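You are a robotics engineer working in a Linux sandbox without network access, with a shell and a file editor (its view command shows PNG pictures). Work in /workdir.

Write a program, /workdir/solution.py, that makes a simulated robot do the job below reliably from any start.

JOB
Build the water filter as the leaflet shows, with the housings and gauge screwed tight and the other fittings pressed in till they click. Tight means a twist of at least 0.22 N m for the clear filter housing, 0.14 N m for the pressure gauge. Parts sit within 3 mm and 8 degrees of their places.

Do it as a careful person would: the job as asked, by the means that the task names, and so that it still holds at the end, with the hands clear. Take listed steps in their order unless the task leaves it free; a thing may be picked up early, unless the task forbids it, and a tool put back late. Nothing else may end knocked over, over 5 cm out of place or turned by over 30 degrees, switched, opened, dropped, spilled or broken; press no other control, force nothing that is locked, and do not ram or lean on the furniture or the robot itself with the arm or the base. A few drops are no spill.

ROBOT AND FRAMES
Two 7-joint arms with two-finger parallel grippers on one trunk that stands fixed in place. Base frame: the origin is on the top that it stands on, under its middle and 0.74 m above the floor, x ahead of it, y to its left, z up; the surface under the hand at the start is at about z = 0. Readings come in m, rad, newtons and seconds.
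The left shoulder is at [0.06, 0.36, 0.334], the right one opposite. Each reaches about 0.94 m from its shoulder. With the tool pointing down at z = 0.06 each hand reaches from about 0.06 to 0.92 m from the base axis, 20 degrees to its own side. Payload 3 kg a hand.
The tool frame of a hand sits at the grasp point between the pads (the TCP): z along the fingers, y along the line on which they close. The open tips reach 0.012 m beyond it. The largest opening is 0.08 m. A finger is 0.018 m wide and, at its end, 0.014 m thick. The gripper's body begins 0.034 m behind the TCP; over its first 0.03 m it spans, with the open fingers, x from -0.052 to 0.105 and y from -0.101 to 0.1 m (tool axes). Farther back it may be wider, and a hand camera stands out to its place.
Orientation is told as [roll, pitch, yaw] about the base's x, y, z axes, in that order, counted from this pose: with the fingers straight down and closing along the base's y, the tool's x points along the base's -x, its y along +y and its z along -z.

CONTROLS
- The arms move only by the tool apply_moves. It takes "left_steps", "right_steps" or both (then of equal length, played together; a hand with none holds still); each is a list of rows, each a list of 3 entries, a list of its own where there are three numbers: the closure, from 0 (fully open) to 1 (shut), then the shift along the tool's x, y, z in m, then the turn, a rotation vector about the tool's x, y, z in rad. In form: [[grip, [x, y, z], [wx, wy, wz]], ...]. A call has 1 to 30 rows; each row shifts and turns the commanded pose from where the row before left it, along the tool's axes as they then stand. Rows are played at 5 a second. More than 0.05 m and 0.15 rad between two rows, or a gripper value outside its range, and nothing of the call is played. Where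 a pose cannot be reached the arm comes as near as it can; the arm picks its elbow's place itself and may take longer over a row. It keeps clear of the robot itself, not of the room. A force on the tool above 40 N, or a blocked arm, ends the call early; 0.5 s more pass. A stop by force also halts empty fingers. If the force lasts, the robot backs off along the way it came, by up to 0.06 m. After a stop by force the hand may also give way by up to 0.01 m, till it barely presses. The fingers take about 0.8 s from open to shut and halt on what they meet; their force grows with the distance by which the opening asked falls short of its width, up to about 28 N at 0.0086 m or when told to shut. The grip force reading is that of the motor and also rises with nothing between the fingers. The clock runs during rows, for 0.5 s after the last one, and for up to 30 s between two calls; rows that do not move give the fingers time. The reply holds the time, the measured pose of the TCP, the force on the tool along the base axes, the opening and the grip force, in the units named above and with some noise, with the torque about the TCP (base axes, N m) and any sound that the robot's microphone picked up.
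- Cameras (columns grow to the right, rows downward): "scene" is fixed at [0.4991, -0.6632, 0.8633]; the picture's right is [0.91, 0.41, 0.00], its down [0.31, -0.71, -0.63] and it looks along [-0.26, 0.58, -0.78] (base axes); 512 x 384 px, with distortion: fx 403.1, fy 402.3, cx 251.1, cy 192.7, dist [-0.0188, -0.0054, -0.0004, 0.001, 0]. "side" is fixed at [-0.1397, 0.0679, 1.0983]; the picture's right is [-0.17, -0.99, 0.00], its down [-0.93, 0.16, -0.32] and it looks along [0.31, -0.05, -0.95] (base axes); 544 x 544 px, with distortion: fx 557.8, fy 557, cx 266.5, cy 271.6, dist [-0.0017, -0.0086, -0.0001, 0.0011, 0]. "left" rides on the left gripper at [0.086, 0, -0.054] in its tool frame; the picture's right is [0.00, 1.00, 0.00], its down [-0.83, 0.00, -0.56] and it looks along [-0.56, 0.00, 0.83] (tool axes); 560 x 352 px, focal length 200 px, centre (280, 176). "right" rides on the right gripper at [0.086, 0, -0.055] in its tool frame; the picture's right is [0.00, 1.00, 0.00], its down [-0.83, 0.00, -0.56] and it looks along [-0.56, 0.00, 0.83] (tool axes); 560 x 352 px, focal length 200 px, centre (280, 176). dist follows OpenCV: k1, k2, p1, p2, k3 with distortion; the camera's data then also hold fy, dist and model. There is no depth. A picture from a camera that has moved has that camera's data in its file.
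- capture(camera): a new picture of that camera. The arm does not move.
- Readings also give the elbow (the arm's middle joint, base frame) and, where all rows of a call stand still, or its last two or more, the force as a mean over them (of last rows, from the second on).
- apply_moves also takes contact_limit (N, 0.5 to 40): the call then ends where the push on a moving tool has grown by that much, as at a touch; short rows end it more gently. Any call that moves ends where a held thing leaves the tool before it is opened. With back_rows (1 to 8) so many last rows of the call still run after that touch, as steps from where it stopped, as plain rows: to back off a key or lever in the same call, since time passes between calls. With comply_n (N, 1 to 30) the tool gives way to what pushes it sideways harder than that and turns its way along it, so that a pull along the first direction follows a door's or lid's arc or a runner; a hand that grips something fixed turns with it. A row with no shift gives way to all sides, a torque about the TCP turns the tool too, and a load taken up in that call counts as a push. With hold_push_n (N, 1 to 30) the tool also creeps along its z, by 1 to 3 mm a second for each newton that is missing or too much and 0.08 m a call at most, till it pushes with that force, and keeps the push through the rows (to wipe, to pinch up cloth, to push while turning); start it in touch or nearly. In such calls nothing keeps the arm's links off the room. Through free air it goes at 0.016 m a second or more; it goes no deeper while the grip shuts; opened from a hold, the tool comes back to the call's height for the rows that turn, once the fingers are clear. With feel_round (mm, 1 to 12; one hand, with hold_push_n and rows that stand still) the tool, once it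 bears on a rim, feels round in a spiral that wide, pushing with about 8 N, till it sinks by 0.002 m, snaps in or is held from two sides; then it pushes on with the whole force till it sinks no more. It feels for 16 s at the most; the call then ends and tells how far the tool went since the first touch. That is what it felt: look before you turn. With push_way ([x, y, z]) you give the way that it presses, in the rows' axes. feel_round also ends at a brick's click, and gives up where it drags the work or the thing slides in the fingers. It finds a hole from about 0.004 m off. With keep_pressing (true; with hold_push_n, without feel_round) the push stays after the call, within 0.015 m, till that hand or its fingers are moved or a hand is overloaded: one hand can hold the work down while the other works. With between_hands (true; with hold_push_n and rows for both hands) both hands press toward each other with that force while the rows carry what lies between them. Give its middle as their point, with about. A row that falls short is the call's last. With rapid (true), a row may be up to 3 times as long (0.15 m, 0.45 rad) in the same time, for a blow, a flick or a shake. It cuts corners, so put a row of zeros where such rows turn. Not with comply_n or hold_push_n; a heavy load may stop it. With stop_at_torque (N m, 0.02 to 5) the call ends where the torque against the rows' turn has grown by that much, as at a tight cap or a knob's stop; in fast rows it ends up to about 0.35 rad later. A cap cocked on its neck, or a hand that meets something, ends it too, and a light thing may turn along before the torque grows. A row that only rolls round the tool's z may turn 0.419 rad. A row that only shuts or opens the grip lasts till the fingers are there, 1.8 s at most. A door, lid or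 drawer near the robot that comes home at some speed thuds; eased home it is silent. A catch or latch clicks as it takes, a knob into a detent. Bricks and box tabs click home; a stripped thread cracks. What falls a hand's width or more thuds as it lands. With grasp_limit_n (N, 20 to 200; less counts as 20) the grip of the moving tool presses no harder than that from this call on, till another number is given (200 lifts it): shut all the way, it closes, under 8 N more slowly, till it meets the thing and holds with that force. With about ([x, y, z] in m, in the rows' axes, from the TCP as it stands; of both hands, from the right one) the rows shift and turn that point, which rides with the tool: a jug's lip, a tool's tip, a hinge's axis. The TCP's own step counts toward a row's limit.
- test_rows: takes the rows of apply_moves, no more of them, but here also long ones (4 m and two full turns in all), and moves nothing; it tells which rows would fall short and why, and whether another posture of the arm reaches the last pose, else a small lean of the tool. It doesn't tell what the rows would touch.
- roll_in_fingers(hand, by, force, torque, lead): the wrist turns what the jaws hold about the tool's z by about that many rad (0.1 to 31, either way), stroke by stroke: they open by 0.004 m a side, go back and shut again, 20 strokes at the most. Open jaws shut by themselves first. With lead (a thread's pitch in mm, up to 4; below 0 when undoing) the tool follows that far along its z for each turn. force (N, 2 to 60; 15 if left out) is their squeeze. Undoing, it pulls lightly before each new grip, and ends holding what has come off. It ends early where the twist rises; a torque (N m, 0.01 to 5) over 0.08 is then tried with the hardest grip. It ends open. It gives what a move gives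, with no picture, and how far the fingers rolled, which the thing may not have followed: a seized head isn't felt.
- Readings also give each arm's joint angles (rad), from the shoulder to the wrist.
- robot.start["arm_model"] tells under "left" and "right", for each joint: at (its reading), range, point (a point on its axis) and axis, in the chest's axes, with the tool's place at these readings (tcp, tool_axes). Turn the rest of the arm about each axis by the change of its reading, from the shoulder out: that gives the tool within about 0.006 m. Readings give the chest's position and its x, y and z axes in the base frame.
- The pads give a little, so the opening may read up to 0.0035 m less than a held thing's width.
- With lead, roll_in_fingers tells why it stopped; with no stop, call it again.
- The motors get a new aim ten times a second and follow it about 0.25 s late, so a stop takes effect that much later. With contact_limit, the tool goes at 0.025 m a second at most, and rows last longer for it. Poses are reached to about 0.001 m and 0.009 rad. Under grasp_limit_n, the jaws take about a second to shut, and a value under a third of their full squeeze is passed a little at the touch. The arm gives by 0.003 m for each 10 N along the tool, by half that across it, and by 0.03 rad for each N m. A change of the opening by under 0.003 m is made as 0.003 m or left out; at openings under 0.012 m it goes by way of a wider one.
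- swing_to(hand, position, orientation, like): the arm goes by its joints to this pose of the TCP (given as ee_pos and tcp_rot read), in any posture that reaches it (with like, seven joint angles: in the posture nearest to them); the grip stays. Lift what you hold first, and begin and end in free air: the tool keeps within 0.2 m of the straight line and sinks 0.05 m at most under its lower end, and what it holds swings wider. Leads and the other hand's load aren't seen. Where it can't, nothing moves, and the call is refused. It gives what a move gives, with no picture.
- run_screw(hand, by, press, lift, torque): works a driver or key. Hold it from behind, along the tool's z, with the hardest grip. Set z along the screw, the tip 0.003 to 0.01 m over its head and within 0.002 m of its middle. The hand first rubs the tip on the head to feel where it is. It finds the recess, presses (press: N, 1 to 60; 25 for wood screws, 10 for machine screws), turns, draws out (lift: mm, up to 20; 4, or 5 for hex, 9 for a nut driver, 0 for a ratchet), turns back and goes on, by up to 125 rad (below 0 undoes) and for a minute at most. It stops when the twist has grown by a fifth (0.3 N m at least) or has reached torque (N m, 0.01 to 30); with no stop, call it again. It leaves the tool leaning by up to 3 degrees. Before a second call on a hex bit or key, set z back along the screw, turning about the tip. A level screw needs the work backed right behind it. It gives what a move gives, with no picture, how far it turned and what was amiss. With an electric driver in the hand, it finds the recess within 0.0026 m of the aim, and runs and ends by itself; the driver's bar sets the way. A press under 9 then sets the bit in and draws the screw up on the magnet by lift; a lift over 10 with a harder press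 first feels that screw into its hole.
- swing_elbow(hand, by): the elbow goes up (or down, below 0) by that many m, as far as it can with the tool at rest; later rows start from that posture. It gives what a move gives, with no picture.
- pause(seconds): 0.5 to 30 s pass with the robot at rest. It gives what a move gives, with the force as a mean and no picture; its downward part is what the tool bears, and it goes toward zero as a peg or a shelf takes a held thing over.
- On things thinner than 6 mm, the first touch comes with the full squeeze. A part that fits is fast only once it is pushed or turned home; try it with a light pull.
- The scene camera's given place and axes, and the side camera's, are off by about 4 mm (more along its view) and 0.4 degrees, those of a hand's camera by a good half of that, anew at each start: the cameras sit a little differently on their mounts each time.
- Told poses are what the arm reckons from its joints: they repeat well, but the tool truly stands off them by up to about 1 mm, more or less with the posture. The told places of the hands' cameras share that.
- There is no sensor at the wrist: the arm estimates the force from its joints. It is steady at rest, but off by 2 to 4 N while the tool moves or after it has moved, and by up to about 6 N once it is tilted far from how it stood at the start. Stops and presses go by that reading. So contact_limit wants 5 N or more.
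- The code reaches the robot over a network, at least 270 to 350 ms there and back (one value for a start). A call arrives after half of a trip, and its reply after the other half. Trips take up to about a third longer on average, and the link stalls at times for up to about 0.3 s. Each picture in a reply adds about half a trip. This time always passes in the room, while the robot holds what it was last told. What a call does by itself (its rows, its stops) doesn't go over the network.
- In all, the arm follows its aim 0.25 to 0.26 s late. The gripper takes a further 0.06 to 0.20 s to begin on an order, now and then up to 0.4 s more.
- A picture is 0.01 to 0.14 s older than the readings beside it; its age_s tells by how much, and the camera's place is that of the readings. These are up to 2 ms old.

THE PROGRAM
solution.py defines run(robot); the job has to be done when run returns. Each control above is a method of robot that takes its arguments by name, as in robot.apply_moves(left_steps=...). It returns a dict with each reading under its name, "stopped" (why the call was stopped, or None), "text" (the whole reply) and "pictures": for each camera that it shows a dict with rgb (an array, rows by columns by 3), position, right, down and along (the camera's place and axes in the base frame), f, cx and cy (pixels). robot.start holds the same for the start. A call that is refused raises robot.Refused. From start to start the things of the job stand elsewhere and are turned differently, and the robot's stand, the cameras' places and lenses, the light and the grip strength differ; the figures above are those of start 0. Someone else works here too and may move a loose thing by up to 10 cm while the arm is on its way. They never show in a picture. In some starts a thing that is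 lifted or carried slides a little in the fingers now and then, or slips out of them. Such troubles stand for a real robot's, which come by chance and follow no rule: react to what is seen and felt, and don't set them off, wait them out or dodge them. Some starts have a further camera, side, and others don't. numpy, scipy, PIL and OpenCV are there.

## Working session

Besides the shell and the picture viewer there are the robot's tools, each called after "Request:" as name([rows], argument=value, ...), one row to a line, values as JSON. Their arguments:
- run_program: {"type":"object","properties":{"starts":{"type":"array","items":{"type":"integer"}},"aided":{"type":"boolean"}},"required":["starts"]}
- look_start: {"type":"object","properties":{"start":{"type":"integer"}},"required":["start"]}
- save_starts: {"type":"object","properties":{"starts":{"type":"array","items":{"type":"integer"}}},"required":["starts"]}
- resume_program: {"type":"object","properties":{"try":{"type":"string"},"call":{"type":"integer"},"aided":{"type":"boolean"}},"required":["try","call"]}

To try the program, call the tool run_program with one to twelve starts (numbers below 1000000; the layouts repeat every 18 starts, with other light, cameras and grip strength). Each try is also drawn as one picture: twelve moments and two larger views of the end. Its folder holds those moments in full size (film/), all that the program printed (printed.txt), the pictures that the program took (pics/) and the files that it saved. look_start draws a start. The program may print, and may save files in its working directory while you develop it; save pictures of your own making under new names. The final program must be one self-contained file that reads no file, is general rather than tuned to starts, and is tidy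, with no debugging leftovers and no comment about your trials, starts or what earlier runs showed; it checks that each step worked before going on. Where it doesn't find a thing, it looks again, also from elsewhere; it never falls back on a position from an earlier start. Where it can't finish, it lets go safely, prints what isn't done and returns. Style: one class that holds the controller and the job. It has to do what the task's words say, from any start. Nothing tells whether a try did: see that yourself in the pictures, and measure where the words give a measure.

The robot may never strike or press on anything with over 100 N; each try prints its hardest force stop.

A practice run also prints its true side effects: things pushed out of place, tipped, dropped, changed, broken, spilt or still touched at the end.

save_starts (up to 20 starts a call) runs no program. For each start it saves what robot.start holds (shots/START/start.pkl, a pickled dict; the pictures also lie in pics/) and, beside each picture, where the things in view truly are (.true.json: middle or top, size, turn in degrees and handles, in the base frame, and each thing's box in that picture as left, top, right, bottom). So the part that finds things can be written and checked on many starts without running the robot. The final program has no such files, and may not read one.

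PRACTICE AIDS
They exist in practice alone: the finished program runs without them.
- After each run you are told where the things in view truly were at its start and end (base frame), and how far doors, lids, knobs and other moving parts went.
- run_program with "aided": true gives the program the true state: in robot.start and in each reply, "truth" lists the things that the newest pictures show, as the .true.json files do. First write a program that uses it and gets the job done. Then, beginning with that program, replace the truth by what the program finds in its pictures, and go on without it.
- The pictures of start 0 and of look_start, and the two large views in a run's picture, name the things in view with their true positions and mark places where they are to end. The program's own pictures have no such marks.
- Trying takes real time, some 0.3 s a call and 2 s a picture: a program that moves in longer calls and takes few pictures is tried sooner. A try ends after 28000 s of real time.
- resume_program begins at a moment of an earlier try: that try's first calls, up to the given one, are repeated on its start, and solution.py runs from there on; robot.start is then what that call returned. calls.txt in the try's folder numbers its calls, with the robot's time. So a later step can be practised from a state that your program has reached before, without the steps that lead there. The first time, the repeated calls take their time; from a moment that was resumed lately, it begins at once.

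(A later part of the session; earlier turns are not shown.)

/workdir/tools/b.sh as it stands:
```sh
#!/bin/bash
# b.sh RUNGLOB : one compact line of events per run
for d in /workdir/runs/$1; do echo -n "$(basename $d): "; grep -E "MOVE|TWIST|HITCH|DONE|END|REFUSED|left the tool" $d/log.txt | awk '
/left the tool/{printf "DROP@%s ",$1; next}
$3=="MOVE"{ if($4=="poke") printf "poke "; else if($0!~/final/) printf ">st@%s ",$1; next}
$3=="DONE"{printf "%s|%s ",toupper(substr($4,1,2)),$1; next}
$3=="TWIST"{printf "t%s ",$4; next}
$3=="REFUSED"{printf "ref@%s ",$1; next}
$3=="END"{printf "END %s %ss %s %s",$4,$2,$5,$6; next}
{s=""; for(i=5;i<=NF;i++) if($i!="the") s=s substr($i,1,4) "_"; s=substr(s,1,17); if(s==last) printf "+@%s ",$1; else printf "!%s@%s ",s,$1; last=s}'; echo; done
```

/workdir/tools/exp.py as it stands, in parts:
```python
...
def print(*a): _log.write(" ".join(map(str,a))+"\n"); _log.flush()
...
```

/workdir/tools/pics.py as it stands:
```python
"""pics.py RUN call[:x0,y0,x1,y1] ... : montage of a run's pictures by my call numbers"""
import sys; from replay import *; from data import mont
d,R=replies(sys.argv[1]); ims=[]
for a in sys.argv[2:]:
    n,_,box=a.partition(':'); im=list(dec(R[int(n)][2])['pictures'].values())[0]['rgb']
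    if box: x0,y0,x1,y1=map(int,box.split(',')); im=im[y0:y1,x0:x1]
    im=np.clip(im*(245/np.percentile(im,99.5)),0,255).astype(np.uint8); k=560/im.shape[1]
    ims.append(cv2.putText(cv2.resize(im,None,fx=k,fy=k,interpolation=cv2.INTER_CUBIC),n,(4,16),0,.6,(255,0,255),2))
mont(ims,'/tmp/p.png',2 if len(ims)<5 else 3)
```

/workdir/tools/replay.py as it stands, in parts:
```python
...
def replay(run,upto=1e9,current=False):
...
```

Request:
run_program(starts=[90,91,92,97,98,100,101,102,103,104,105,106], aided=true)

```text
start 90: the program ran to its end; ended at 253 s after 113 calls; force stops 1, the hardest at 40 N; side effects: none; picture: runs/020_start90/film.png
truly, at the start (base frame, m): filter base middle [0.212, -0.034, 0.029], turned -5.0 degrees; orange sealing ring middle [0.178, 0.362, 0.017], turned -87.0 degrees; cream sediment filter middle [0.305, -0.43, 0.054], turned 100.0 degrees; orange sealing ring middle [0.183, 0.278, 0.017], turned -87.0 degrees; black carbon filter middle [0.385, -0.33, 0.054], turned -176.0 degrees; orange sealing ring middle [0.188, 0.194, 0.017], turned -87.0 degrees; green mineral filter middle [0.257, -0.27, 0.054], turned 101.0 degrees; clear filter housing middle [0.342, 0.373, 0.064], turned -87.0 degrees; clear filter housing middle [0.347, 0.287, 0.064], turned -87.0 degrees; clear filter housing middle [0.322, 0.189, 0.064], turned -165.0 degrees; white inlet elbow middle [0.284, 0.368, 0.016], turned 63.0 degrees; pressure gauge middle [0.214, -0.356, 0.022], turned -127.0 degrees; red flush stopper middle [0.233, 0.298, 0.021], turned 48.0 degrees; blue flow knob middle [0.204, -0.183, 0.015], turned 157.0 degrees; steel filter spout middle [0.368, -0.409, 0.089], turned -90.0 degrees; water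 filter leaflet middle [0.522, -0.063, 0.133], turned -90.0 degrees
truly, at the end (base frame, m): filter base middle [0.212, -0.034, 0.029], turned -5.0 degrees; orange sealing ring middle [0.179, 0.362, 0.017], turned -90.0 degrees; cream sediment filter middle [0.305, -0.43, 0.054], turned 100.0 degrees; orange sealing ring middle [0.215, -0.01, 0.036], turned 35.0 degrees; black carbon filter middle [0.385, -0.33, 0.054], turned -176.0 degrees; orange sealing ring middle [0.129, -0.001, 0.036], turned -43.0 degrees; green mineral filter middle [0.257, -0.27, 0.054], turned 101.0 degrees; clear filter housing middle [0.504, 0.289, 0.056], turned -147.0 degrees; clear filter housing middle [0.347, 0.287, 0.064], turned -87.0 degrees; clear filter housing middle [0.322, 0.189, 0.064], turned -165.0 degrees; white inlet elbow middle [0.284, 0.368, 0.016], turned 63.0 degrees; pressure gauge middle [0.214, -0.356, 0.022], turned -127.0 degrees; red flush stopper middle [0.233, 0.298, 0.021], turned 48.0 degrees; blue flow knob middle [0.204, -0.183, 0.015], turned 157.0 degrees; steel filter spout middle [0.368, -0.409, 0.089], turned -90.0 degrees
Not done: ring, cream, black, green, housing, housing, housing, elbow, gauge, stopper, knob, spout (there is no free way for the arm).

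start 91: the program ran to its end; ended at 1073 s after 474 calls; force stops 0; side effects: none; picture: runs/020_start91/film.png
truly, at the start (base frame, m): filter base middle [0.325, 0.104, 0.029], turned -4.0 degrees; orange sealing ring middle [0.275, 0.515, 0.017], turned -94.0 degrees; cream sediment filter middle [0.483, -0.013, 0.02], turned -11.0 degrees; orange sealing ring middle [0.269, 0.431, 0.017], turned -94.0 degrees; black carbon filter middle [0.396, -0.26, 0.054], turned 72.0 degrees; orange sealing ring middle [0.263, 0.347, 0.017], turned -94.0 degrees; green mineral filter middle [0.253, -0.287, 0.054], turned -46.0 degrees; clear filter housing middle [0.44, 0.505, 0.064], turned -94.0 degrees; clear filter housing middle [0.353, 0.226, 0.039], turned 151.0 degrees; clear filter housing middle [0.443, 0.297, 0.064], turned -121.0 degrees; white inlet elbow middle [0.383, 0.534, 0.016], turned 30.0 degrees; pressure gauge middle [0.263, -0.181, 0.025], turned -85.0 degrees; red flush stopper middle [0.367, 0.411, 0.021], turned -142.0 degrees; blue flow knob middle [0.278, -0.064, 0.019], turned 44.0 degrees; steel filter spout middle [0.456, -0.276, 0.089], turned -96.0 degrees; water filter leaflet middle [0.614, 0.182, 0.133], turned -93.0 degrees
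truly, at the end (base frame, m): filter base middle [0.325, 0.105, 0.029], turned -4.0 degrees; orange sealing ring middle [0.242, 0.135, 0.036], turned 41.0 degrees; cream sediment filter middle [0.241, 0.135, 0.083], turned -105.0 degrees; orange sealing ring middle [0.327, 0.13, 0.036], turned 114.0 degrees; black carbon filter middle [0.328, 0.129, 0.083], turned -93.0 degrees; orange sealing ring middle [0.412, 0.123, 0.036], turned -60.0 degrees; green mineral filter middle [0.413, 0.123, 0.083], turned -61.0 degrees; clear filter housing middle [0.241, 0.135, 0.094], turned -162.0 degrees; clear filter housing middle [0.413, 0.123, 0.094], turned -62.0 degrees; clear filter housing middle [0.327, 0.129, 0.094], turned -157.0 degrees; white inlet elbow middle [0.193, 0.07, 0.055], turned -4.0 degrees; pressure gauge middle [0.263, 0.066, 0.053], turned -160.0 degrees; red flush stopper middle [0.322, 0.061, 0.048], turned 129.0 degrees; blue flow knob middle [0.382, 0.057, 0.051], turned 42.0 degrees; steel filter spout middle [0.469, 0.052, 0.115], turned -1.0 degrees

start 92: the program ran to its end; ended at 634 s after 280 calls; force stops 0; side effects: none; picture: runs/020_start92/film.png
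truly, at the start (base frame, m): filter base middle [0.338, 0.046, 0.029], turned 11.0 degrees; orange sealing ring middle [0.265, 0.405, 0.017], turned -92.0 degrees; cream sediment filter middle [0.43, -0.192, 0.054], turned -107.0 degrees; orange sealing ring middle [0.263, 0.321, 0.017], turned -92.0 degrees; black carbon filter middle [0.374, -0.394, 0.054], turned -171.0 degrees; orange sealing ring middle [0.26, 0.237, 0.017], turned -92.0 degrees; green mineral filter middle [0.338, -0.331, 0.054], turned 43.0 degrees; clear filter housing middle [0.446, 0.514, 0.028], turned 179.0 degrees; clear filter housing middle [0.362, 0.51, 0.028], turned 91.0 degrees; clear filter housing middle [0.464, 0.225, 0.064], turned -13.0 degrees; white inlet elbow middle [0.374, 0.38, 0.016], turned 38.0 degrees; pressure gauge middle [0.248, -0.292, 0.025], turned -15.0 degrees; red flush stopper middle [0.338, 0.233, 0.021], turned -172.0 degrees; blue flow knob middle [0.271, -0.165, 0.019], turned -92.0 degrees; steel filter spout middle [0.457, -0.361, 0.089], turned -90.0 degrees; water filter leaflet middle [0.634, 0.06, 0.133], turned -93.0 degrees
truly, at the end (base frame, m): filter base middle [0.338, 0.046, 0.029], turned 11.0 degrees; orange sealing ring middle [0.418, 0.087, 0.036], turned -33.0 degrees; cream sediment filter middle [0.248, 0.054, 0.083], turned -77.0 degrees; orange sealing ring middle [0.333, 0.069, 0.036], turned 158.0 degrees; black carbon filter middle [0.334, 0.069, 0.083], turned -7.0 degrees; orange sealing ring middle [0.249, 0.053, 0.036], turned -49.0 degrees; green mineral filter middle [0.418, 0.086, 0.083], turned -3.0 degrees; clear filter housing middle [0.414, 0.302, 0.036], turned -85.0 degrees; clear filter housing middle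 [0.333, 0.07, 0.094], turned -54.0 degrees; clear filter housing middle [0.249, 0.053, 0.094], turned -7.0 degrees; white inlet elbow middle [0.37, 0.381, 0.016], turned 38.0 degrees; pressure gauge middle [0.248, -0.292, 0.025], turned -16.0 degrees; red flush stopper middle [0.334, 0.233, 0.021], turned -172.0 degrees; blue flow knob middle [0.271, -0.165, 0.019], turned -92.0 degrees; steel filter spout middle [0.458, -0.362, 0.089], turned -90.0 degrees
Not done: housing, elbow, gauge, stopper, knob, spout (there is no way to get the housing to its place).

start 97: the program ran to its end; ended at 1069 s after 452 calls; force stops 0; side effects: none; picture: runs/020_start97/film.png
truly, at the start (base frame, m): filter base middle [0.361, -0.081, 0.029], turned -91.0 degrees; orange sealing ring middle [0.265, 0.31, 0.017], turned -91.0 degrees; cream sediment filter middle [0.295, -0.476, 0.054], turned -127.0 degrees; orange sealing ring middle [0.264, 0.226, 0.017], turned -91.0 degrees; black carbon filter middle [0.344, -0.405, 0.054], turned -179.0 degrees; orange sealing ring middle [0.263, 0.142, 0.017], turned -91.0 degrees; green mineral filter middle [0.431, -0.34, 0.054], turned -3.0 degrees; clear filter housing middle [0.43, 0.309, 0.064], turned -91.0 degrees; clear filter housing middle [0.452, 0.209, 0.064], turned 147.0 degrees; clear filter housing middle [0.359, 0.339, 0.064], turned 2.0 degrees; white inlet elbow middle [0.357, 0.122, 0.016], turned -6.0 degrees; pressure gauge middle [0.252, -0.392, 0.027], turned -94.0 degrees; red flush stopper middle [0.355, 0.155, 0.021], turned 177.0 degrees; blue flow knob middle [0.258, -0.314, 0.019], turned -94.0 degrees; steel filter spout middle [0.419, -0.48, 0.089], turned -94.0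 degrees; water filter leaflet middle [0.624, -0.073, 0.133], turned -89.0 degrees
truly, at the end (base frame, m): filter base middle [0.361, -0.083, 0.029], turned -91.0 degrees; orange sealing ring middle [0.383, -0.169, 0.036], turned 36.0 degrees; cream sediment filter middle [0.387, 0.003, 0.083], turned -51.0 degrees; orange sealing ring middle [0.385, -0.084, 0.036], turned -46.0 degrees; black carbon filter middle [0.385, -0.083, 0.083], turned -104.0 degrees; orange sealing ring middle [0.387, 0.004, 0.036], turned 179.0 degrees; green mineral filter middle [0.383, -0.169, 0.083], turned 13.0 degrees; clear filter housing middle [0.385, -0.083, 0.094], turned 170.0 degrees; clear filter housing middle [0.387, 0.003, 0.094], turned 109.0 degrees; clear filter housing middle [0.383, -0.169, 0.094], turned -50.0 degrees; white inlet elbow middle [0.32, 0.047, 0.055], turned -91.0 degrees; pressure gauge middle [0.318, -0.022, 0.053], turned 71.0 degrees; red flush stopper middle [0.317, -0.082, 0.048], turned 2.0 degrees; blue flow knob middle [0.316, -0.142, 0.051], turned 70.0 degrees; steel filter spout middle [0.315, -0.229, 0.115], turned -90.0 degrees

start 98: the program ran to its end; ended at 1150 s after 514 calls; force stops 0; side effects: none; picture: runs/020_start98/film.png
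truly, at the start (base frame, m): filter base middle [0.335, 0.011, 0.029], turned 166.0 degrees; orange sealing ring middle [0.277, 0.399, 0.017], turned -87.0 degrees; cream sediment filter middle [0.468, -0.193, 0.054], turned 83.0 degrees; orange sealing ring middle [0.281, 0.315, 0.017], turned -87.0 degrees; black carbon filter middle [0.388, -0.227, 0.054], turned 63.0 degrees; orange sealing ring middle [0.285, 0.232, 0.017], turned -87.0 degrees; green mineral filter middle [0.335, -0.371, 0.054], turned 4.0 degrees; clear filter housing middle [0.45, 0.515, 0.028], turned 176.0 degrees; clear filter housing middle [0.482, 0.317, 0.064], turned 156.0 degrees; clear filter housing middle [0.493, 0.132, 0.028], turned -170.0 degrees; white inlet elbow middle [0.391, 0.187, 0.012], turned -146.0 degrees; pressure gauge middle [0.268, -0.259, 0.027], turned -104.0 degrees; red flush stopper middle [0.38, 0.249, 0.021], turned 91.0 degrees; blue flow knob middle [0.247, -0.191, 0.019], turned -60.0 degrees; steel filter spout middle [0.418, -0.374, 0.089], turned -104.0 degrees; water filter leaflet middle [0.634, -0.039, 0.133], turned -89.0 degrees
truly, at the end (base frame, m): filter base middle [0.336, 0.01, 0.029], turned 166.0 degrees; orange sealing ring middle [0.329, -0.013, 0.036], turned 138.0 degrees; cream sediment filter middle [0.413, -0.034, 0.083], turned 114.0 degrees; orange sealing ring middle [0.247, 0.008, 0.036], turned -60.0 degrees; black carbon filter middle [0.33, -0.014, 0.083], turned 108.0 degrees; orange sealing ring middle [0.413, -0.034, 0.036], turned 1.0 degrees; green mineral filter middle [0.247, 0.007, 0.083], turned -101.0 degrees; clear filter housing middle [0.33, -0.014, 0.094], turned 153.0 degrees; clear filter housing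 middle [0.413, -0.035, 0.094], turned 102.0 degrees; clear filter housing middle [0.247, 0.008, 0.094], turned -56.0 degrees; white inlet elbow middle [0.472, 0.021, 0.055], turned 166.0 degrees; pressure gauge middle [0.405, 0.038, 0.053], turned -38.0 degrees; red flush stopper middle [0.347, 0.052, 0.048], turned 133.0 degrees; blue flow knob middle [0.288, 0.067, 0.051], turned -15.0 degrees; steel filter spout middle [0.204, 0.089, 0.115], turned 166.0 degrees

start 100: the program ran to its end; ended at 216 s after 103 calls; force stops 0; side effects: none; picture: runs/020_start100/film.png
truly, at the start (base frame, m): filter base middle [0.288, -0.079, 0.029], turned -154.0 degrees; orange sealing ring middle [0.218, 0.297, 0.017], turned -89.0 degrees; cream sediment filter middle [0.266, -0.439, 0.054], turned 90.0 degrees; orange sealing ring middle [0.219, 0.213, 0.017], turned -89.0 degrees; black carbon filter middle [0.406, -0.383, 0.054], turned -18.0 degrees; orange sealing ring middle [0.22, 0.129, 0.017], turned -89.0 degrees; green mineral filter middle [0.364, -0.286, 0.054], turned -31.0 degrees; clear filter housing middle [0.305, 0.415, 0.028], turned -175.0 degrees; clear filter housing middle [0.415, 0.241, 0.064], turned -177.0 degrees; clear filter housing middle [0.326, 0.098, 0.064], turned -1.0 degrees; white inlet elbow middle [0.395, 0.153, 0.016], turned 159.0 degrees; pressure gauge middle [0.238, -0.346, 0.025], turned 79.0 degrees; red flush stopper middle [0.305, 0.209, 0.021], turned 147.0 degrees; blue flow knob middle [0.188, -0.299, 0.015], turned -79.0 degrees; steel filter spout middle [0.381, -0.481, 0.089], turned -102.0 degrees; water filter leaflet middle [0.578, 0.017, 0.133], turned -94.0 degrees
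truly, at the end (base frame, m): filter base middle [0.288, -0.076, 0.029], turned -154.0 degrees; orange sealing ring middle [0.222, 0.296, 0.017], turned -89.0 degrees; cream sediment filter middle [0.266, -0.439, 0.054], turned 90.0 degrees; orange sealing ring middle [0.376, -0.065, 0.048], turned 85.0 degrees; black carbon filter middle [0.406, -0.383, 0.054], turned -18.0 degrees; orange sealing ring middle [0.299, -0.096, 0.046], turned -105.0 degrees; green mineral filter middle [0.364, -0.286, 0.054], turned -31.0 degrees; clear filter housing middle [0.305, 0.415, 0.028], turned -175.0 degrees; clear filter housing middle [0.419, 0.241, 0.064], turned -177.0 degrees; clear filter housing middle [0.33, 0.097, 0.064], turned -1.0 degrees; white inlet elbow middle [0.399, 0.153, 0.016], turned 159.0 degrees; pressure gauge middle [0.238, -0.346, 0.025], turned 79.0 degrees; red flush stopper middle [0.309, 0.209, 0.021], turned 147.0 degrees; blue flow knob middle [0.188, -0.299, 0.015], turned -79.0 degrees; steel filter spout middle [0.381, -0.481, 0.089], turned -102.0 degrees
Not done: ring, ring, cream, black, green, housing, housing, housing, elbow, gauge, stopper, knob, spout (there is no way to get the ring to its place).

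start 101: the program did not end by itself; ended at 41 s after 28 calls; force stops 0; side effects: none; picture: runs/020_start101/film.png
truly, at the start (base frame, m): filter base middle [0.343, -0.057, 0.029], turned 159.0 degrees; orange sealing ring middle [0.276, 0.364, 0.017], turned -94.0 degrees; cream sediment filter middle [0.299, -0.441, 0.054], turned 161.0 degrees; orange sealing ring middle [0.271, 0.28, 0.017], turned -94.0 degrees; black carbon filter middle [0.346, -0.275, 0.054], turned 5.0 degrees; orange sealing ring middle [0.265, 0.196, 0.017], turned -94.0 degrees; green mineral filter middle [0.44, -0.238, 0.054], turned -177.0 degrees; clear filter housing middle [0.428, 0.38, 0.064], turned -118.0 degrees; clear filter housing middle [0.469, 0.272, 0.064], turned 42.0 degrees; clear filter housing middle [0.442, 0.148, 0.064], turned -141.0 degrees; white inlet elbow middle [0.353, 0.171, 0.016], turned 128.0 degrees; pressure gauge middle [0.247, -0.329, 0.027], turned -96.0 degrees; red flush stopper middle [0.333, 0.234, 0.021], turned 31.0 degrees; blue flow knob middle [0.255, -0.252, 0.019], turned -96.0 degrees; steel filter spout middle [0.411, -0.423, 0.089], turned -96.0 degrees; water filter leaflet middle [0.629, -0.033, 0.133], turned -88.0 degrees
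truly, at the end (base frame, m): filter base middle [0.343, -0.057, 0.029], turned 159.0 degrees; orange sealing ring middle [0.276, 0.364, 0.017], turned -94.0 degrees; cream sediment filter middle [0.299, -0.441, 0.054], turned 161.0 degrees; orange sealing ring middle [0.271, 0.28, 0.017], turned -94.0 degrees; black carbon filter middle [0.346, -0.275, 0.054], turned 5.0 degrees; orange sealing ring middle [0.265, 0.196, 0.017], turned -94.0 degrees; green mineral filter middle [0.44, -0.238, 0.054], turned -177.0 degrees; clear filter housing middle [0.428, 0.38, 0.064], turned -118.0 degrees; clear filter housing middle [0.469, 0.272, 0.064], turned 42.0 degrees; clear filter housing middle [0.442, 0.148, 0.064], turned -141.0 degrees; white inlet elbow middle [0.353, 0.171, 0.016], turned 128.0 degrees; pressure gauge middle [0.247, -0.329, 0.027], turned -96.0 degrees; red flush stopper middle [0.333, 0.234, 0.021], turned 31.0 degrees; blue flow knob middle [0.255, -0.252, 0.019], turned -96.0 degrees; steel filter spout middle [0.411, -0.423, 0.089], turned -96.0 degrees; blue parts board middle [0.327, -0.337, 0.015], turned -96.0 degrees

start 102: the program ran to its end; ended at 1064 s after 465 calls; force stops 0; side effects: none; picture: runs/020_start102/film.png
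truly, at the start (base frame, m): filter base middle [0.322, -0.004, 0.029], turned -176.0 degrees; orange sealing ring middle [0.279, 0.356, 0.017], turned -94.0 degrees; cream sediment filter middle [0.445, -0.236, 0.054], turned 78.0 degrees; orange sealing ring middle [0.273, 0.272, 0.017], turned -94.0 degrees; black carbon filter middle [0.38, -0.446, 0.054], turned 27.0 degrees; orange sealing ring middle [0.267, 0.189, 0.017], turned -94.0 degrees; green mineral filter middle [0.299, -0.528, 0.02], turned 177.0 degrees; clear filter housing middle [0.542, 0.419, 0.028], turned 130.0 degrees; clear filter housing middle [0.471, 0.273, 0.064], turned -88.0 degrees; clear filter housing middle [0.459, 0.151, 0.064], turned 38.0 degrees; white inlet elbow middle [0.379, 0.343, 0.016], turned -118.0 degrees; pressure gauge middle [0.25, -0.335, 0.025], turned 33.0 degrees; red flush stopper middle [0.345, 0.179, 0.016], turned 176.0 degrees; blue flow knob middle [0.238, -0.229, 0.019], turned -53.0 degrees; steel filter spout middle [0.443, -0.427, 0.089], turned -93.0 degrees; water filter leaflet middle [0.619, -0.055, 0.133], turned -89.0 degrees
truly, at the end (base frame, m): filter base middle [0.32, -0.004, 0.029], turned -177.0 degrees; orange sealing ring middle [0.236, -0.033, 0.036], turned 162.0 degrees; cream sediment filter middle [0.408, -0.024, 0.083], turned 92.0 degrees; orange sealing ring middle [0.322, -0.027, 0.036], turned -65.0 degrees; black carbon filter middle [0.321, -0.028, 0.083], turned -93.0 degrees; orange sealing ring middle [0.407, -0.024, 0.036], turned -5.0 degrees; green mineral filter middle [0.236, -0.032, 0.083], turned 164.0 degrees; clear filter housing middle [0.236, -0.033, 0.094], turned 54.0 degrees; clear filter housing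 middle [0.321, -0.028, 0.094], turned -144.0 degrees; clear filter housing middle [0.407, -0.024, 0.094], turned 15.0 degrees; white inlet elbow middle [0.447, 0.046, 0.055], turned -177.0 degrees; pressure gauge middle [0.378, 0.043, 0.053], turned 108.0 degrees; red flush stopper middle [0.318, 0.039, 0.048], turned -104.0 degrees; blue flow knob middle [0.258, 0.036, 0.051], turned 36.0 degrees; steel filter spout middle [0.171, 0.032, 0.115], turned -177.0 degrees

start 103: the program ran to its end; ended at 1013 s after 431 calls; force stops 0; side effects: none; picture: runs/020_start103/film.png
truly, at the start (base frame, m): filter base middle [0.32, 0.118, 0.029], turned 160.0 degrees; orange sealing ring middle [0.28, 0.509, 0.017], turned -90.0 degrees; cream sediment filter middle [0.391, -0.261, 0.054], turned 9.0 degrees; orange sealing ring middle [0.28, 0.425, 0.017], turned -90.0 degrees; black carbon filter middle [0.415, -0.163, 0.054], turned -31.0 degrees; orange sealing ring middle [0.28, 0.341, 0.017], turned -90.0 degrees; green mineral filter middle [0.485, -0.181, 0.054], turned -68.0 degrees; clear filter housing middle [0.445, 0.511, 0.064], turned -90.0 degrees; clear filter housing middle [0.407, 0.433, 0.064], turned 114.0 degrees; clear filter housing middle [0.36, 0.319, 0.064], turned 171.0 degrees; white inlet elbow middle [0.391, 0.527, 0.016], turned -84.0 degrees; pressure gauge middle [0.274, -0.178, 0.025], turned -173.0 degrees; red flush stopper middle [0.36, 0.373, 0.024], turned -90.0 degrees; blue flow knob middle [0.253, -0.112, 0.017], turned 102.0 degrees; steel filter spout middle [0.483, -0.274, 0.089], turned -88.0 degrees; water filter leaflet middle [0.618, 0.157, 0.133], turned -88.0 degrees
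truly, at the end (base frame, m): filter base middle [0.32, 0.12, 0.029], turned 160.0 degrees; orange sealing ring middle [0.394, 0.067, 0.036], turned 88.0 degrees; cream sediment filter middle [0.393, 0.067, 0.083], turned -112.0 degrees; orange sealing ring middle [0.313, 0.097, 0.036], turned -176.0 degrees; black carbon filter middle [0.313, 0.097, 0.083], turned 74.0 degrees; orange sealing ring middle [0.232, 0.126, 0.036], turned -38.0 degrees; green mineral filter middle [0.232, 0.126, 0.083], turned -7.0 degrees; clear filter housing middle [0.393, 0.068, 0.094], turned -173.0 degrees; clear filter housing middle [0.312, 0.097, 0.094], turned 46.0 degrees; clear filter housing middle [0.231, 0.126, 0.094], turned 119.0 degrees; white inlet elbow middle [0.457, 0.117, 0.055], turned 160.0 degrees; pressure gauge middle [0.392, 0.141, 0.053], turned -155.0 degrees; red flush stopper middle [0.335, 0.161, 0.048], turned -29.0 degrees; blue flow knob middle [0.279, 0.181, 0.051], turned 175.0 degrees; steel filter spout middle [0.197, 0.21, 0.115], turned 161.0 degrees

start 104: the program ran to its end; ended at 1088 s after 475 calls; force stops 0; side effects: none; picture: runs/020_start104/film.png
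truly, at the start (base frame, m): filter base middle [0.324, -0.014, 0.029], turned -159.0 degrees; orange sealing ring middle [0.28, 0.359, 0.017], turned -90.0 degrees; cream sediment filter middle [0.263, -0.447, 0.054], turned 52.0 degrees; orange sealing ring middle [0.28, 0.275, 0.017], turned -90.0 degrees; black carbon filter middle [0.48, -0.317, 0.054], turned 149.0 degrees; orange sealing ring middle [0.28, 0.191, 0.017], turned -90.0 degrees; green mineral filter middle [0.396, -0.315, 0.054], turned 4.0 degrees; clear filter housing middle [0.45, 0.469, 0.028], turned -177.0 degrees; clear filter housing middle [0.37, 0.156, 0.064], turned 6.0 degrees; clear filter housing middle [0.472, 0.182, 0.064], turned -38.0 degrees; white inlet elbow middle [0.496, 0.289, 0.012], turned 54.0 degrees; pressure gauge middle [0.248, -0.309, 0.025], turned -67.0 degrees; red flush stopper middle [0.4, 0.293, 0.021], turned -93.0 degrees; blue flow knob middle [0.227, -0.215, 0.015], turned -152.0 degrees; steel filter spout middle [0.453, -0.407, 0.089], turned -90.0 degrees; water filter leaflet middle [0.638, -0.036, 0.133], turned -89.0 degrees
truly, at the end (base frame, m): filter base middle [0.325, -0.014, 0.029], turned -159.0 degrees; orange sealing ring middle [0.334, -0.036, 0.036], turned -180.0 degrees; cream sediment filter middle [0.414, -0.006, 0.083], turned 127.0 degrees; orange sealing ring middle [0.413, -0.006, 0.036], turned -19.0 degrees; black carbon filter middle [0.334, -0.037, 0.083], turned 179.0 degrees; orange sealing ring middle [0.252, -0.067, 0.036], turned 138.0 degrees; green mineral filter middle [0.253, -0.067, 0.083], turned -26.0 degrees; clear filter housing middle [0.253, -0.067, 0.094], turned 36.0 degrees; clear filter housing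 middle [0.333, -0.037, 0.094], turned -16.0 degrees; clear filter housing middle [0.414, -0.006, 0.094], turned -60.0 degrees; white inlet elbow middle [0.43, 0.073, 0.055], turned -159.0 degrees; pressure gauge middle [0.365, 0.048, 0.053], turned 23.0 degrees; red flush stopper middle [0.309, 0.027, 0.048], turned 58.0 degrees; blue flow knob middle [0.253, 0.006, 0.051], turned -30.0 degrees; steel filter spout middle [0.172, -0.026, 0.115], turned -158.0 degrees

start 105: the program ran to its end; ended at 1106 s after 463 calls; force stops 1, the hardest at 40 N; side effects: none; picture: runs/020_start105/film.png
truly, at the start (base frame, m): filter base middle [0.306, -0.054, 0.029], turned 9.0 degrees; orange sealing ring middle [0.23, 0.359, 0.017], turned -90.0 degrees; cream sediment filter middle [0.341, -0.397, 0.054], turned 90.0 degrees; orange sealing ring middle [0.23, 0.275, 0.017], turned -90.0 degrees; black carbon filter middle [0.394, -0.25, 0.054], turned 26.0 degrees; orange sealing ring middle [0.23, 0.191, 0.017], turned -90.0 degrees; green mineral filter middle [0.434, -0.323, 0.054], turned -136.0 degrees; clear filter housing middle [0.476, 0.446, 0.028], turned 138.0 degrees; clear filter housing middle [0.508, 0.31, 0.028], turned 90.0 degrees; clear filter housing middle [0.422, 0.185, 0.064], turned -20.0 degrees; white inlet elbow middle [0.379, 0.33, 0.016], turned 45.0 degrees; pressure gauge middle [0.217, -0.313, 0.025], turned -60.0 degrees; red flush stopper middle [0.319, 0.188, 0.021], turned 120.0 degrees; blue flow knob middle [0.227, -0.191, 0.011], turned -122.0 degrees; steel filter spout middle [0.403, -0.425, 0.089], turned -92.0 degrees; water filter leaflet middle [0.59, -0.069, 0.133], turned -89.0 degrees
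truly, at the end (base frame, m): filter base middle [0.306, -0.053, 0.029], turned 9.0 degrees; orange sealing ring middle [0.387, -0.016, 0.036], turned -61.0 degrees; cream sediment filter middle [0.217, -0.042, 0.083], turned -90.0 degrees; orange sealing ring middle [0.302, -0.029, 0.036], turned 119.0 degrees; black carbon filter middle [0.302, -0.03, 0.083], turned -4.0 degrees; orange sealing ring middle [0.217, -0.044, 0.036], turned -80.0 degrees; green mineral filter middle [0.387, -0.015, 0.083], turned -106.0 degrees; clear filter housing middle [0.302, -0.029, 0.094], turned 159.0 degrees; clear filter housing middle [0.387, -0.016, 0.094], turned -174.0 degrees; clear filter housing middle [0.217, -0.043, 0.094], turned -74.0 degrees; white inlet elbow middle [0.185, -0.117, 0.055], turned 11.0 degrees; pressure gauge middle [0.253, -0.106, 0.053], turned -132.0 degrees; red flush stopper middle [0.313, -0.096, 0.048], turned 90.0 degrees; blue flow knob middle [0.372, -0.087, 0.051], turned -138.0 degrees; steel filter spout middle [0.458, -0.073, 0.115], turned 10.0 degrees

start 106: the program ran to its end; ended at 932 s after 414 calls; force stops 0; side effects: none; picture: runs/020_start106/film.png
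truly, at the start (base frame, m): filter base middle [0.382, 0.109, 0.029], turned 93.0 degrees; orange sealing ring middle [0.277, 0.499, 0.017], turned -89.0 degrees; cream sediment filter middle [0.321, -0.251, 0.054], turned 132.0 degrees; orange sealing ring middle [0.279, 0.415, 0.017], turned -89.0 degrees; black carbon filter middle [0.429, -0.165, 0.054], turned -118.0 degrees; orange sealing ring middle [0.281, 0.331, 0.017], turned -89.0 degrees; green mineral filter middle [0.402, -0.247, 0.054], turned 56.0 degrees; clear filter housing middle [0.467, 0.503, 0.064], turned 79.0 degrees; clear filter housing middle [0.444, 0.418, 0.064], turned -89.0 degrees; clear filter housing middle [0.446, 0.332, 0.064], turned -89.0 degrees; white inlet elbow middle [0.356, 0.518, 0.016], turned 125.0 degrees; pressure gauge middle [0.259, -0.116, 0.017], turned -8.0 degrees; red flush stopper middle [0.394, 0.343, 0.021], turned -145.0 degrees; blue flow knob middle [0.271, -0.186, 0.019], turned -127.0 degrees; steel filter spout middle [0.481, -0.289, 0.089], turned -90.0 degrees; water filter leaflet middle [0.635, 0.072, 0.133], turned -92.0 degrees
truly, at the end (base frame, m): filter base middle [0.381, 0.108, 0.029], turned 93.0 degrees; orange sealing ring middle [0.362, 0.021, 0.036], turned 138.0 degrees; cream sediment filter middle [0.362, 0.02, 0.083], turned -47.0 degrees; orange sealing ring middle [0.352, 0.193, 0.036], turned -135.0 degrees; black carbon filter middle [0.357, 0.107, 0.083], turned -88.0 degrees; orange sealing ring middle [0.357, 0.106, 0.036], turned -23.0 degrees; green mineral filter middle [0.352, 0.193, 0.083], turned 146.0 degrees; clear filter housing middle [0.362, 0.021, 0.094], turned 11.0 degrees; clear filter housing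 middle [0.357, 0.107, 0.094], turned -141.0 degrees; clear filter housing middle [0.352, 0.193, 0.094], turned -126.0 degrees; white inlet elbow middle [0.432, -0.019, 0.055], turned 93.0 degrees; pressure gauge middle [0.428, 0.051, 0.053], turned 7.0 degrees; red flush stopper middle [0.425, 0.111, 0.048], turned -160.0 degrees; blue flow knob middle [0.422, 0.171, 0.051], turned -97.0 degrees; steel filter spout middle [0.417, 0.257, 0.115], turned 92.0 degrees
```

```bash
cd /workdir; tools/b.sh "020*"; tail -22 runs/020_start101/log.txt | cut -c1-200; cat runs/020_start101/printed.txt | tail
```

```text
020_start100: poke RI|60 !ring_need_anot_st@72 DROP@75 !ring_slip_out_of_@75 !ring_need_anot_st@96 +@98 !ther_is_no_way_to@98 END 1 216.0s cpu43 real639
020_start101: 
020_start102: poke RI|54 poke RI|86 poke RI|116 CR|133 BL|149 GR|165 t0.41 HO|204 t0.32 t0.54 HO|250 t0.58 HO|291 >st@291 ref@303 !elbo_need_anot_st@306 >st@306 EL|329 t0.67 GA|395 !fing_did_not_get_@404 ST|428 KN|446 SP|463 END 14 1063.6s cpu86 real2100
020_start103: RI|49 RI|70 !ther_is_no_free_w@70 RI|87 CR|105 BL|123 GR|139 t0.53 HO|182 t0.59 HO|223 t0.38 HO|259 >st@259 DROP@270 !elbo_slip_out_of_@270 >st@278 EL|309 t0.38 GA|375 ST|394 KN|411 SP|429 END 14 1013.2s cpu91 real2066
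020_start104: RI|72 RI|92 poke poke poke RI|138 CR|156 BL|173 GR|190 t0.42 HO|230 t0.40 HO|271 t0.57 HO|313 >st@313 EL|350 t0.77 GA|417 ST|434 KN|454 SP|473 END 14 1087.8s cpu84 real2174
020_start105: poke RI|54 RI|78 RI|99 ref@109 CR|117 BL|133 GR|151 t0.61 HO|190 t0.42 HO|231 t0.37 t0.75 HO|280 >st@280 EL|317 t0.55 GA|397 ST|415 KN|432 SP|461 END 14 1105.8s cpu87 real2222
020_start106: RI|49 RI|69 RI|90 CR|107 BL|125 GR|141 t0.37 t0.53 HO|187 t0.52 HO|223 t0.41 HO|257 >st@257 EL|291 t0.91 GA|356 ST|375 KN|392 SP|412 END 14 932.1s cpu67 real1909
020_start90: poke RI|62 RI|83 !ther_is_no_free_w@84 +@84 >st@84 ref@99 +@108 +@108 +@108 +@108 +@108 +@108 +@108 +@108 +@108 +@108 +@108 +@108 +@108 +@108 +@108 END 2 253.1s cpu68 real698
020_start91: RI|50 RI|71 poke RI|101 CR|117 BL|135 GR|151 t0.53 HO|188 t0.39 HO|222 >st@222 !hous_is_not_wher_@260 t0.28 t0.72 HO|298 >st@298 !elbo_is_not_wher_@302 >st@310 ref@320 EL|343 t0.84 GA|408 ST|426 KN|443 SP|472 END 14 1072.8s cpu100 real2116
020_start92: RI|49 poke RI|74 poke RI|101 CR|119 BL|137 GR|153 t0.64 HO|192 !elbo_is_not_wher_@197 DROP@214 !hous_slip_out_of_@214 t0.60 HO|262 >st@262 !hous_need_anot_st@274 !ther_is_no_way_to@274 END 8 633.5s cpu58 real1306
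020_start97: RI|49 RI|70 poke poke RI|111 CR|128 BL|143 GR|159 t0.47 HO|198 t0.72 HO|239 t0.57 HO|279 >st@279 >st@295 EL|328 t0.74 GA|395 ST|413 KN|430 SP|450 END 14 1068.5s cpu85 real2095
020_start98: poke poke RI|64 RI|86 RI|106 CR|123 BL|141 GR|157 t0.71 HO|198 t0.40 HO|239 >st@239 !hous_has_move_a_l@259 DROP@267 !hous_slip_out_of_@267 ref@285 !arm_did_not_get_t@287 t0.55 HO|319 >st@319 EL|356 t0.75 GA|435 !fing_did_not_get_@444 !stop_need_anot_st@466 +@469 ST|478 KN|495 SP|512 END 14 1150.2s cpu83 real2204
  11   17.4   . l 4  [346.3 340.0 245.7] e[-0.3 0.0 0.0] [-10.3 2.9 -0.7] F [0.4, -0.6, -0.1] Mz -0.1 op 79.9 
  12   17.4   . capture left
  13   19.6   . l 4  [469.4 470.6 241.1] e[0.4 0.6 0.1] [1.3 1.4 -0.4] F [-2.4, -1.0, -1.1] Mz -0.1 op 79.9 
  14   19.6   . capture left
  15   23.0   . l 11  [411.3 457.0 251.1] e[0.2 -0.3 0.1] [5.7 -3.7 -3.8] F [0.8, -0.6, -0.5] Mz -0.04 op 79.9 
  16   23.0   . capture left
  17   26.1   . r 8  [352.8 -0.5 224.6] e[-0.4 0.1 -1.1] [-2.0 -0.2 -1.5] F [0.5, 0.1, -0.9] Mz -0.05 op 79.9 
  18   26.1   . capture right
  19   29.3   . r 10  [300.5 -49.6 217.1] e[0.5 0.0 0.3] [-0.9 4.3 2.4] F [1.3, 0.9, 0.1] Mz 0.03 op 79.9 
  20   29.3   . capture right
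  21   32.9   . r 12  [379.3 -200.2 241.4] e[0.3 -0.2 0.3] [3.6 -0.0 -6.3] F [0.6, -0.6, -1.5] Mz -0.06 op 79.9 
  22   32.9   . capture right
  23   34.9   . r 4  [346.4 -340.1 245.9] e[-0.2 -0.1 0.2] [0.1 -2.0 -2.3] F [0.3, 1.8, -1.0] Mz 0.02 op 79.9 
  24   34.9   . capture right
  25   37.1   . r 4  [469.7 -470.0 240.6] e[0.6 0.0 -0.5] [-0.4 -0.0 3.9] F [-0.4, 1.0, -0.6] Mz 0.03 op 79.9 
  26   37.1   . capture right
  27   40.5   . r 11  [411.5 -457.0 251.0] e[0.4 0.3 0.1] [-0.6 -1.5 7.4] F [1.6, 1.5, -0.3] Mz -0.04 op 79.9 
  28   40.5   . capture right
  28   40.5   search base s0.87 f0.52 [344.0 -57.3 28.0] err[1.0 -0.3 -1.0] tilt 0.0/0 yaw 159.3/159.0
  28   40.5   search blue board s1.12 f0.61 [327.3 -337.8 14.5] err[0.3 -0.8 -0.5] tilt 0.0/0 yaw -95.8/-96.0
  28   40.5   search grey board s0.95 f0.49 [356.4 273.0 11.0] tilt0.0
  28   40.5   search leaflet s1.09 f0.84 [628.9 -32.8 131.1] tilt0.0
```

```bash
cd /workdir; ls -la runs/020_start101; tail -3 runs/020_start101/calls.txt; cd tools; export OMP_NUM_THREADS=1; cat > /tmp/a.py <<'E'
import faulthandler,time,resource; faulthandler.dump_traceback_later(100,exit=True)
from replay import *
t=time.time(); G=replay('020_start101'); print(time.time()-t, resource.getrusage(0).ru_maxrss/1e3)
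E
python -X faulthandler < /tmp/a.py 2>&1 | tail -30; tail -22 /tmp/replay.txt | cut -c1-150
```

```text
total 6052
drwxr-xr-x  4 agent agent    4096 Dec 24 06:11 .
drwxr-xr-x 83 agent agent    4096 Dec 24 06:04 ..
-rw-r--r--  1 agent agent     553 Jan  1  1970 calls.txt
drwxr-xr-x  2 agent agent    4096 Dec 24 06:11 film
-rw-r--r--  1 agent agent 1243608 Jan  1  1970 film.png
-rw-r--r--  1 agent agent    2477 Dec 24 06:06 log.txt
drwxr-xr-x  2 agent agent    4096 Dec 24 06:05 pics
-rw-r--r--  1 agent agent       0 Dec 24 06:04 printed.txt
-rw-r--r--  1 agent agent 4796562 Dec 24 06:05 replies.pkl
-rw-r--r--  1 agent agent  126632 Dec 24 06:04 solution.py
26 37.3 s capture
27 40.5 s apply_moves
28 40.8 s capture
14.296524286270142 402.704
  28   40.5   . capture right
  28   40.5   search base s0.87 f0.52 [344.0 -57.3 28.0] err[1.0 -0.3 -1.0] tilt 0.0/0 yaw 159.3/159.0
  28   40.5   search blue board s1.12 f0.61 [327.3 -337.8 14.5] err[0.3 -0.8 -0.5] tilt 0.0/0 yaw -95.8/-96.0
  28   40.5   search grey board s0.95 f0.49 [356.4 273.0 11.0] tilt0.0
  28   40.5   search leaflet s1.09 f0.84 [628.9 -32.8 131.1] tilt0.0
  28   40.5   search housing s1.00 f0.66 [443.2 147.4 62.2] err[1.2 -0.6 -1.8] tilt 0.3/0
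  28   40.5   search housing s0.91 f0.62 [469.7 270.8 62.0] err[0.7 -1.2 -2.0] tilt 0.6/0
  28   40.5   search housing s0.98 f0.66 [429.0 379.7 61.5] err[1.0 -0.3 -2.5] tilt 1.0/0
  28   40.5   search ring s1.29 f0.85 [276.9 363.1 16.5] err[0.9 -0.9 -0.5] tilt 1.8/0
  28   40.5   search ring s1.30 f0.86 [271.2 279.0 18.1] err[0.2 -1.0 1.1] tilt 1.0/0
  28   40.5   search ring s1.28 f0.85 [266.0 195.4 18.7] err[1.0 -0.6 1.7] tilt 2.8/0
  28   40.5   search green s1.17 f0.78 [440.0 -237.7 54.0] err[-0.0 0.3 -0.0] tilt 0.2/0
  28   40.5   search black s1.26 f0.86 [345.4 -275.2 54.0] err[-0.6 -0.2 0.0] tilt 0.1/0
  28   40.5   search cream s1.21 f0.78 [298.5 -441.1 54.4] err[-0.5 -0.1 0.4] tilt 0.5/0
  28   40.5   search stopper s1.09 f0.71 [333.3 232.9 20.5] err[0.3 -1.1 -0.5] tilt 3.0/0
  28   40.5   search knob s1.11 f0.66 [255.6 -252.0 18.6] err[0.6 0.0 -0.4] tilt 5.4/0
  28   40.5   search gauge s1.24 f0.60 [247.3 -329.6 27.4] err[0.3 -0.6 0.4] tilt 0.4/0
  28   40.5   search elbow s0.99 f0.56 [354.0 170.7 16.3] err[1.0 -0.3 0.3] tilt 92.8/90 yaw -52.5/128.0
  28   40.5   search spout s1.24 f0.66 [411.2 -422.2 87.0] err[0.2 0.8 -2.0] tilt 3.8/4 yaw -96.3/-96.0
  28   40.5 MOVE ring left [292.5 194.3 27.4] tilt30 op14 c0.6 -> left [434.8 -92.3 67.4] tilt30 op10 c3.1 final w4 z12 gc0.0 cpu14 real14
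  28   40.5   way c1.7 [251, 462]
  29   40.5 END 0 cpu14 real14
```

```bash
free -m; cat /sys/fs/cgroup/memory.max /sys/fs/cgroup/memory.events /sys/fs/cgroup/memory.peak 2>&1; dmesg 2>/dev/null | tail -5; df -h /tmp /workdir | cat; cd /workdir; grep -m1 MOVE runs/020*/log.txt | sed 's/:.*cpu/ cpu/'
```

```text
               total        used        free      shared  buff/cache   available
Mem:            3987         378        3201          13         640        3608
Swap:              0           0           0
cat: /sys/fs/cgroup/memory.max: No such file or directory
cat: /sys/fs/cgroup/memory.events: No such file or directory
cat: /sys/fs/cgroup/memory.peak: No such file or directory
Filesystem      Size  Used Avail Use% Mounted on
/dev/vda        252G  4.3G   77G   6% /
/dev/vda        252G  4.3G   77G   6% /
runs/020_start100/log.txt cpu10 real70
runs/020_start102/log.txt cpu42 real381
runs/020_start103/log.txt cpu9 real86
runs/020_start104/log.txt cpu19 real150
runs/020_start105/log.txt cpu10 real91
runs/020_start106/log.txt cpu10 real92
runs/020_start90/log.txt cpu11 real86
runs/020_start91/log.txt cpu10 real69
runs/020_start92/log.txt cpu10 real68
runs/020_start97/log.txt cpu40 real378
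runs/020_start98/log.txt cpu47 real379
```

```bash
cd /workdir/tools; python pics.py 020_start100 40 42 46 51 55 60; cd ..; grep -h ringfit runs/020*/log.txt | awk '{print $5,$7,$13,$15}' | tr -d ']' | sed 's/0.0\///' | sort -k3,3n | tr '\n' ';'
```

```text
0.62 0.49 -80.2 24;0.43 0.56 -65.4 8;0.55 0.45 -12.2 26;0.49 0.68 -10.0 16;0.45 0.58 -9.9 16;0.38 0.72 -9.8 16;0.45 0.78 -9.8 14;0.55 0.72 -9.8 16;0.56 0.68 -9.8 17;0.41 0.77 -9.4 13;0.39 0.77 -9.1 13;0.43 0.78 -9.1 12;0.45 0.81 -9.1 16;0.61 0.85 -9.0 12;0.47 0.78 -8.2 16;0.50 0.62 -8.0 11;0.65 0.74 -8.0 11;0.80 0.84 -8.0 11;0.81 0.93 -7.8 16;0.69 0.63 -0.3 0;0.82 0.75 -0.3 0;0.56 0.48 -0.2 0;0.63 0.60 -0.2 0;0.66 0.54 -0.2 0;0.71 0.60 -0.2 0;0.75 0.62 -0.2 0;0.80 0.69 -0.2 0;0.84 0.70 -0.2 0;0.60 0.45 -0.1 0;0.61 0.55 -0.1 0;0.63 0.46 -0.1 0;0.71 0.57 -0.1 0;0.74 0.58 -0.1 0;0.75 0.71 -0.1 0;0.76 0.53 -0.1 0;0.77 0.49 -0.1 0;0.78 0.58 -0.1 0;0.79 0.72 -0.1 0;0.80 0.55 -0.1 0;0.69 0.64 0.0 0;0.69 0.68 -0.0 0;0.71 0.48 -0.0 0;0.74 0.62 0.0 0;0.75 0.57 0.0 0;0.76 0.59 -0.0 0;0.79 0.80 -0.0 0;0.80 0.87 -0.0 0;0.86 0.76 -0.0 0;0.88 0.75 -0.0 0;0.64 0.52 0.1 0;0.71 0.53 0.1 0;0.71 0.55 0.1 0;0.78 0.57 0.1 0;0.80 0.60 0.1 0;0.81 0.58 0.1 0;0.82 0.46 0.1 0;0.83 0.64 0.1 0;0.84 0.66 0.1 0;0.87 0.82 0.1 0;0.90 0.78 0.1 0;0.75 0.59 0.2 0;0.80 0.64 0.2 0;0.85 0.58 0.2 0;0.88 0.79 0.2 0;0.89 0.76 0.2 0;0.60 0.54 0.3 0;0.64 0.56 0.3 0;0.65 0.55 0.3 0;0.76 0.66 0.3 0;0.79 0.54 0.3 0;
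```

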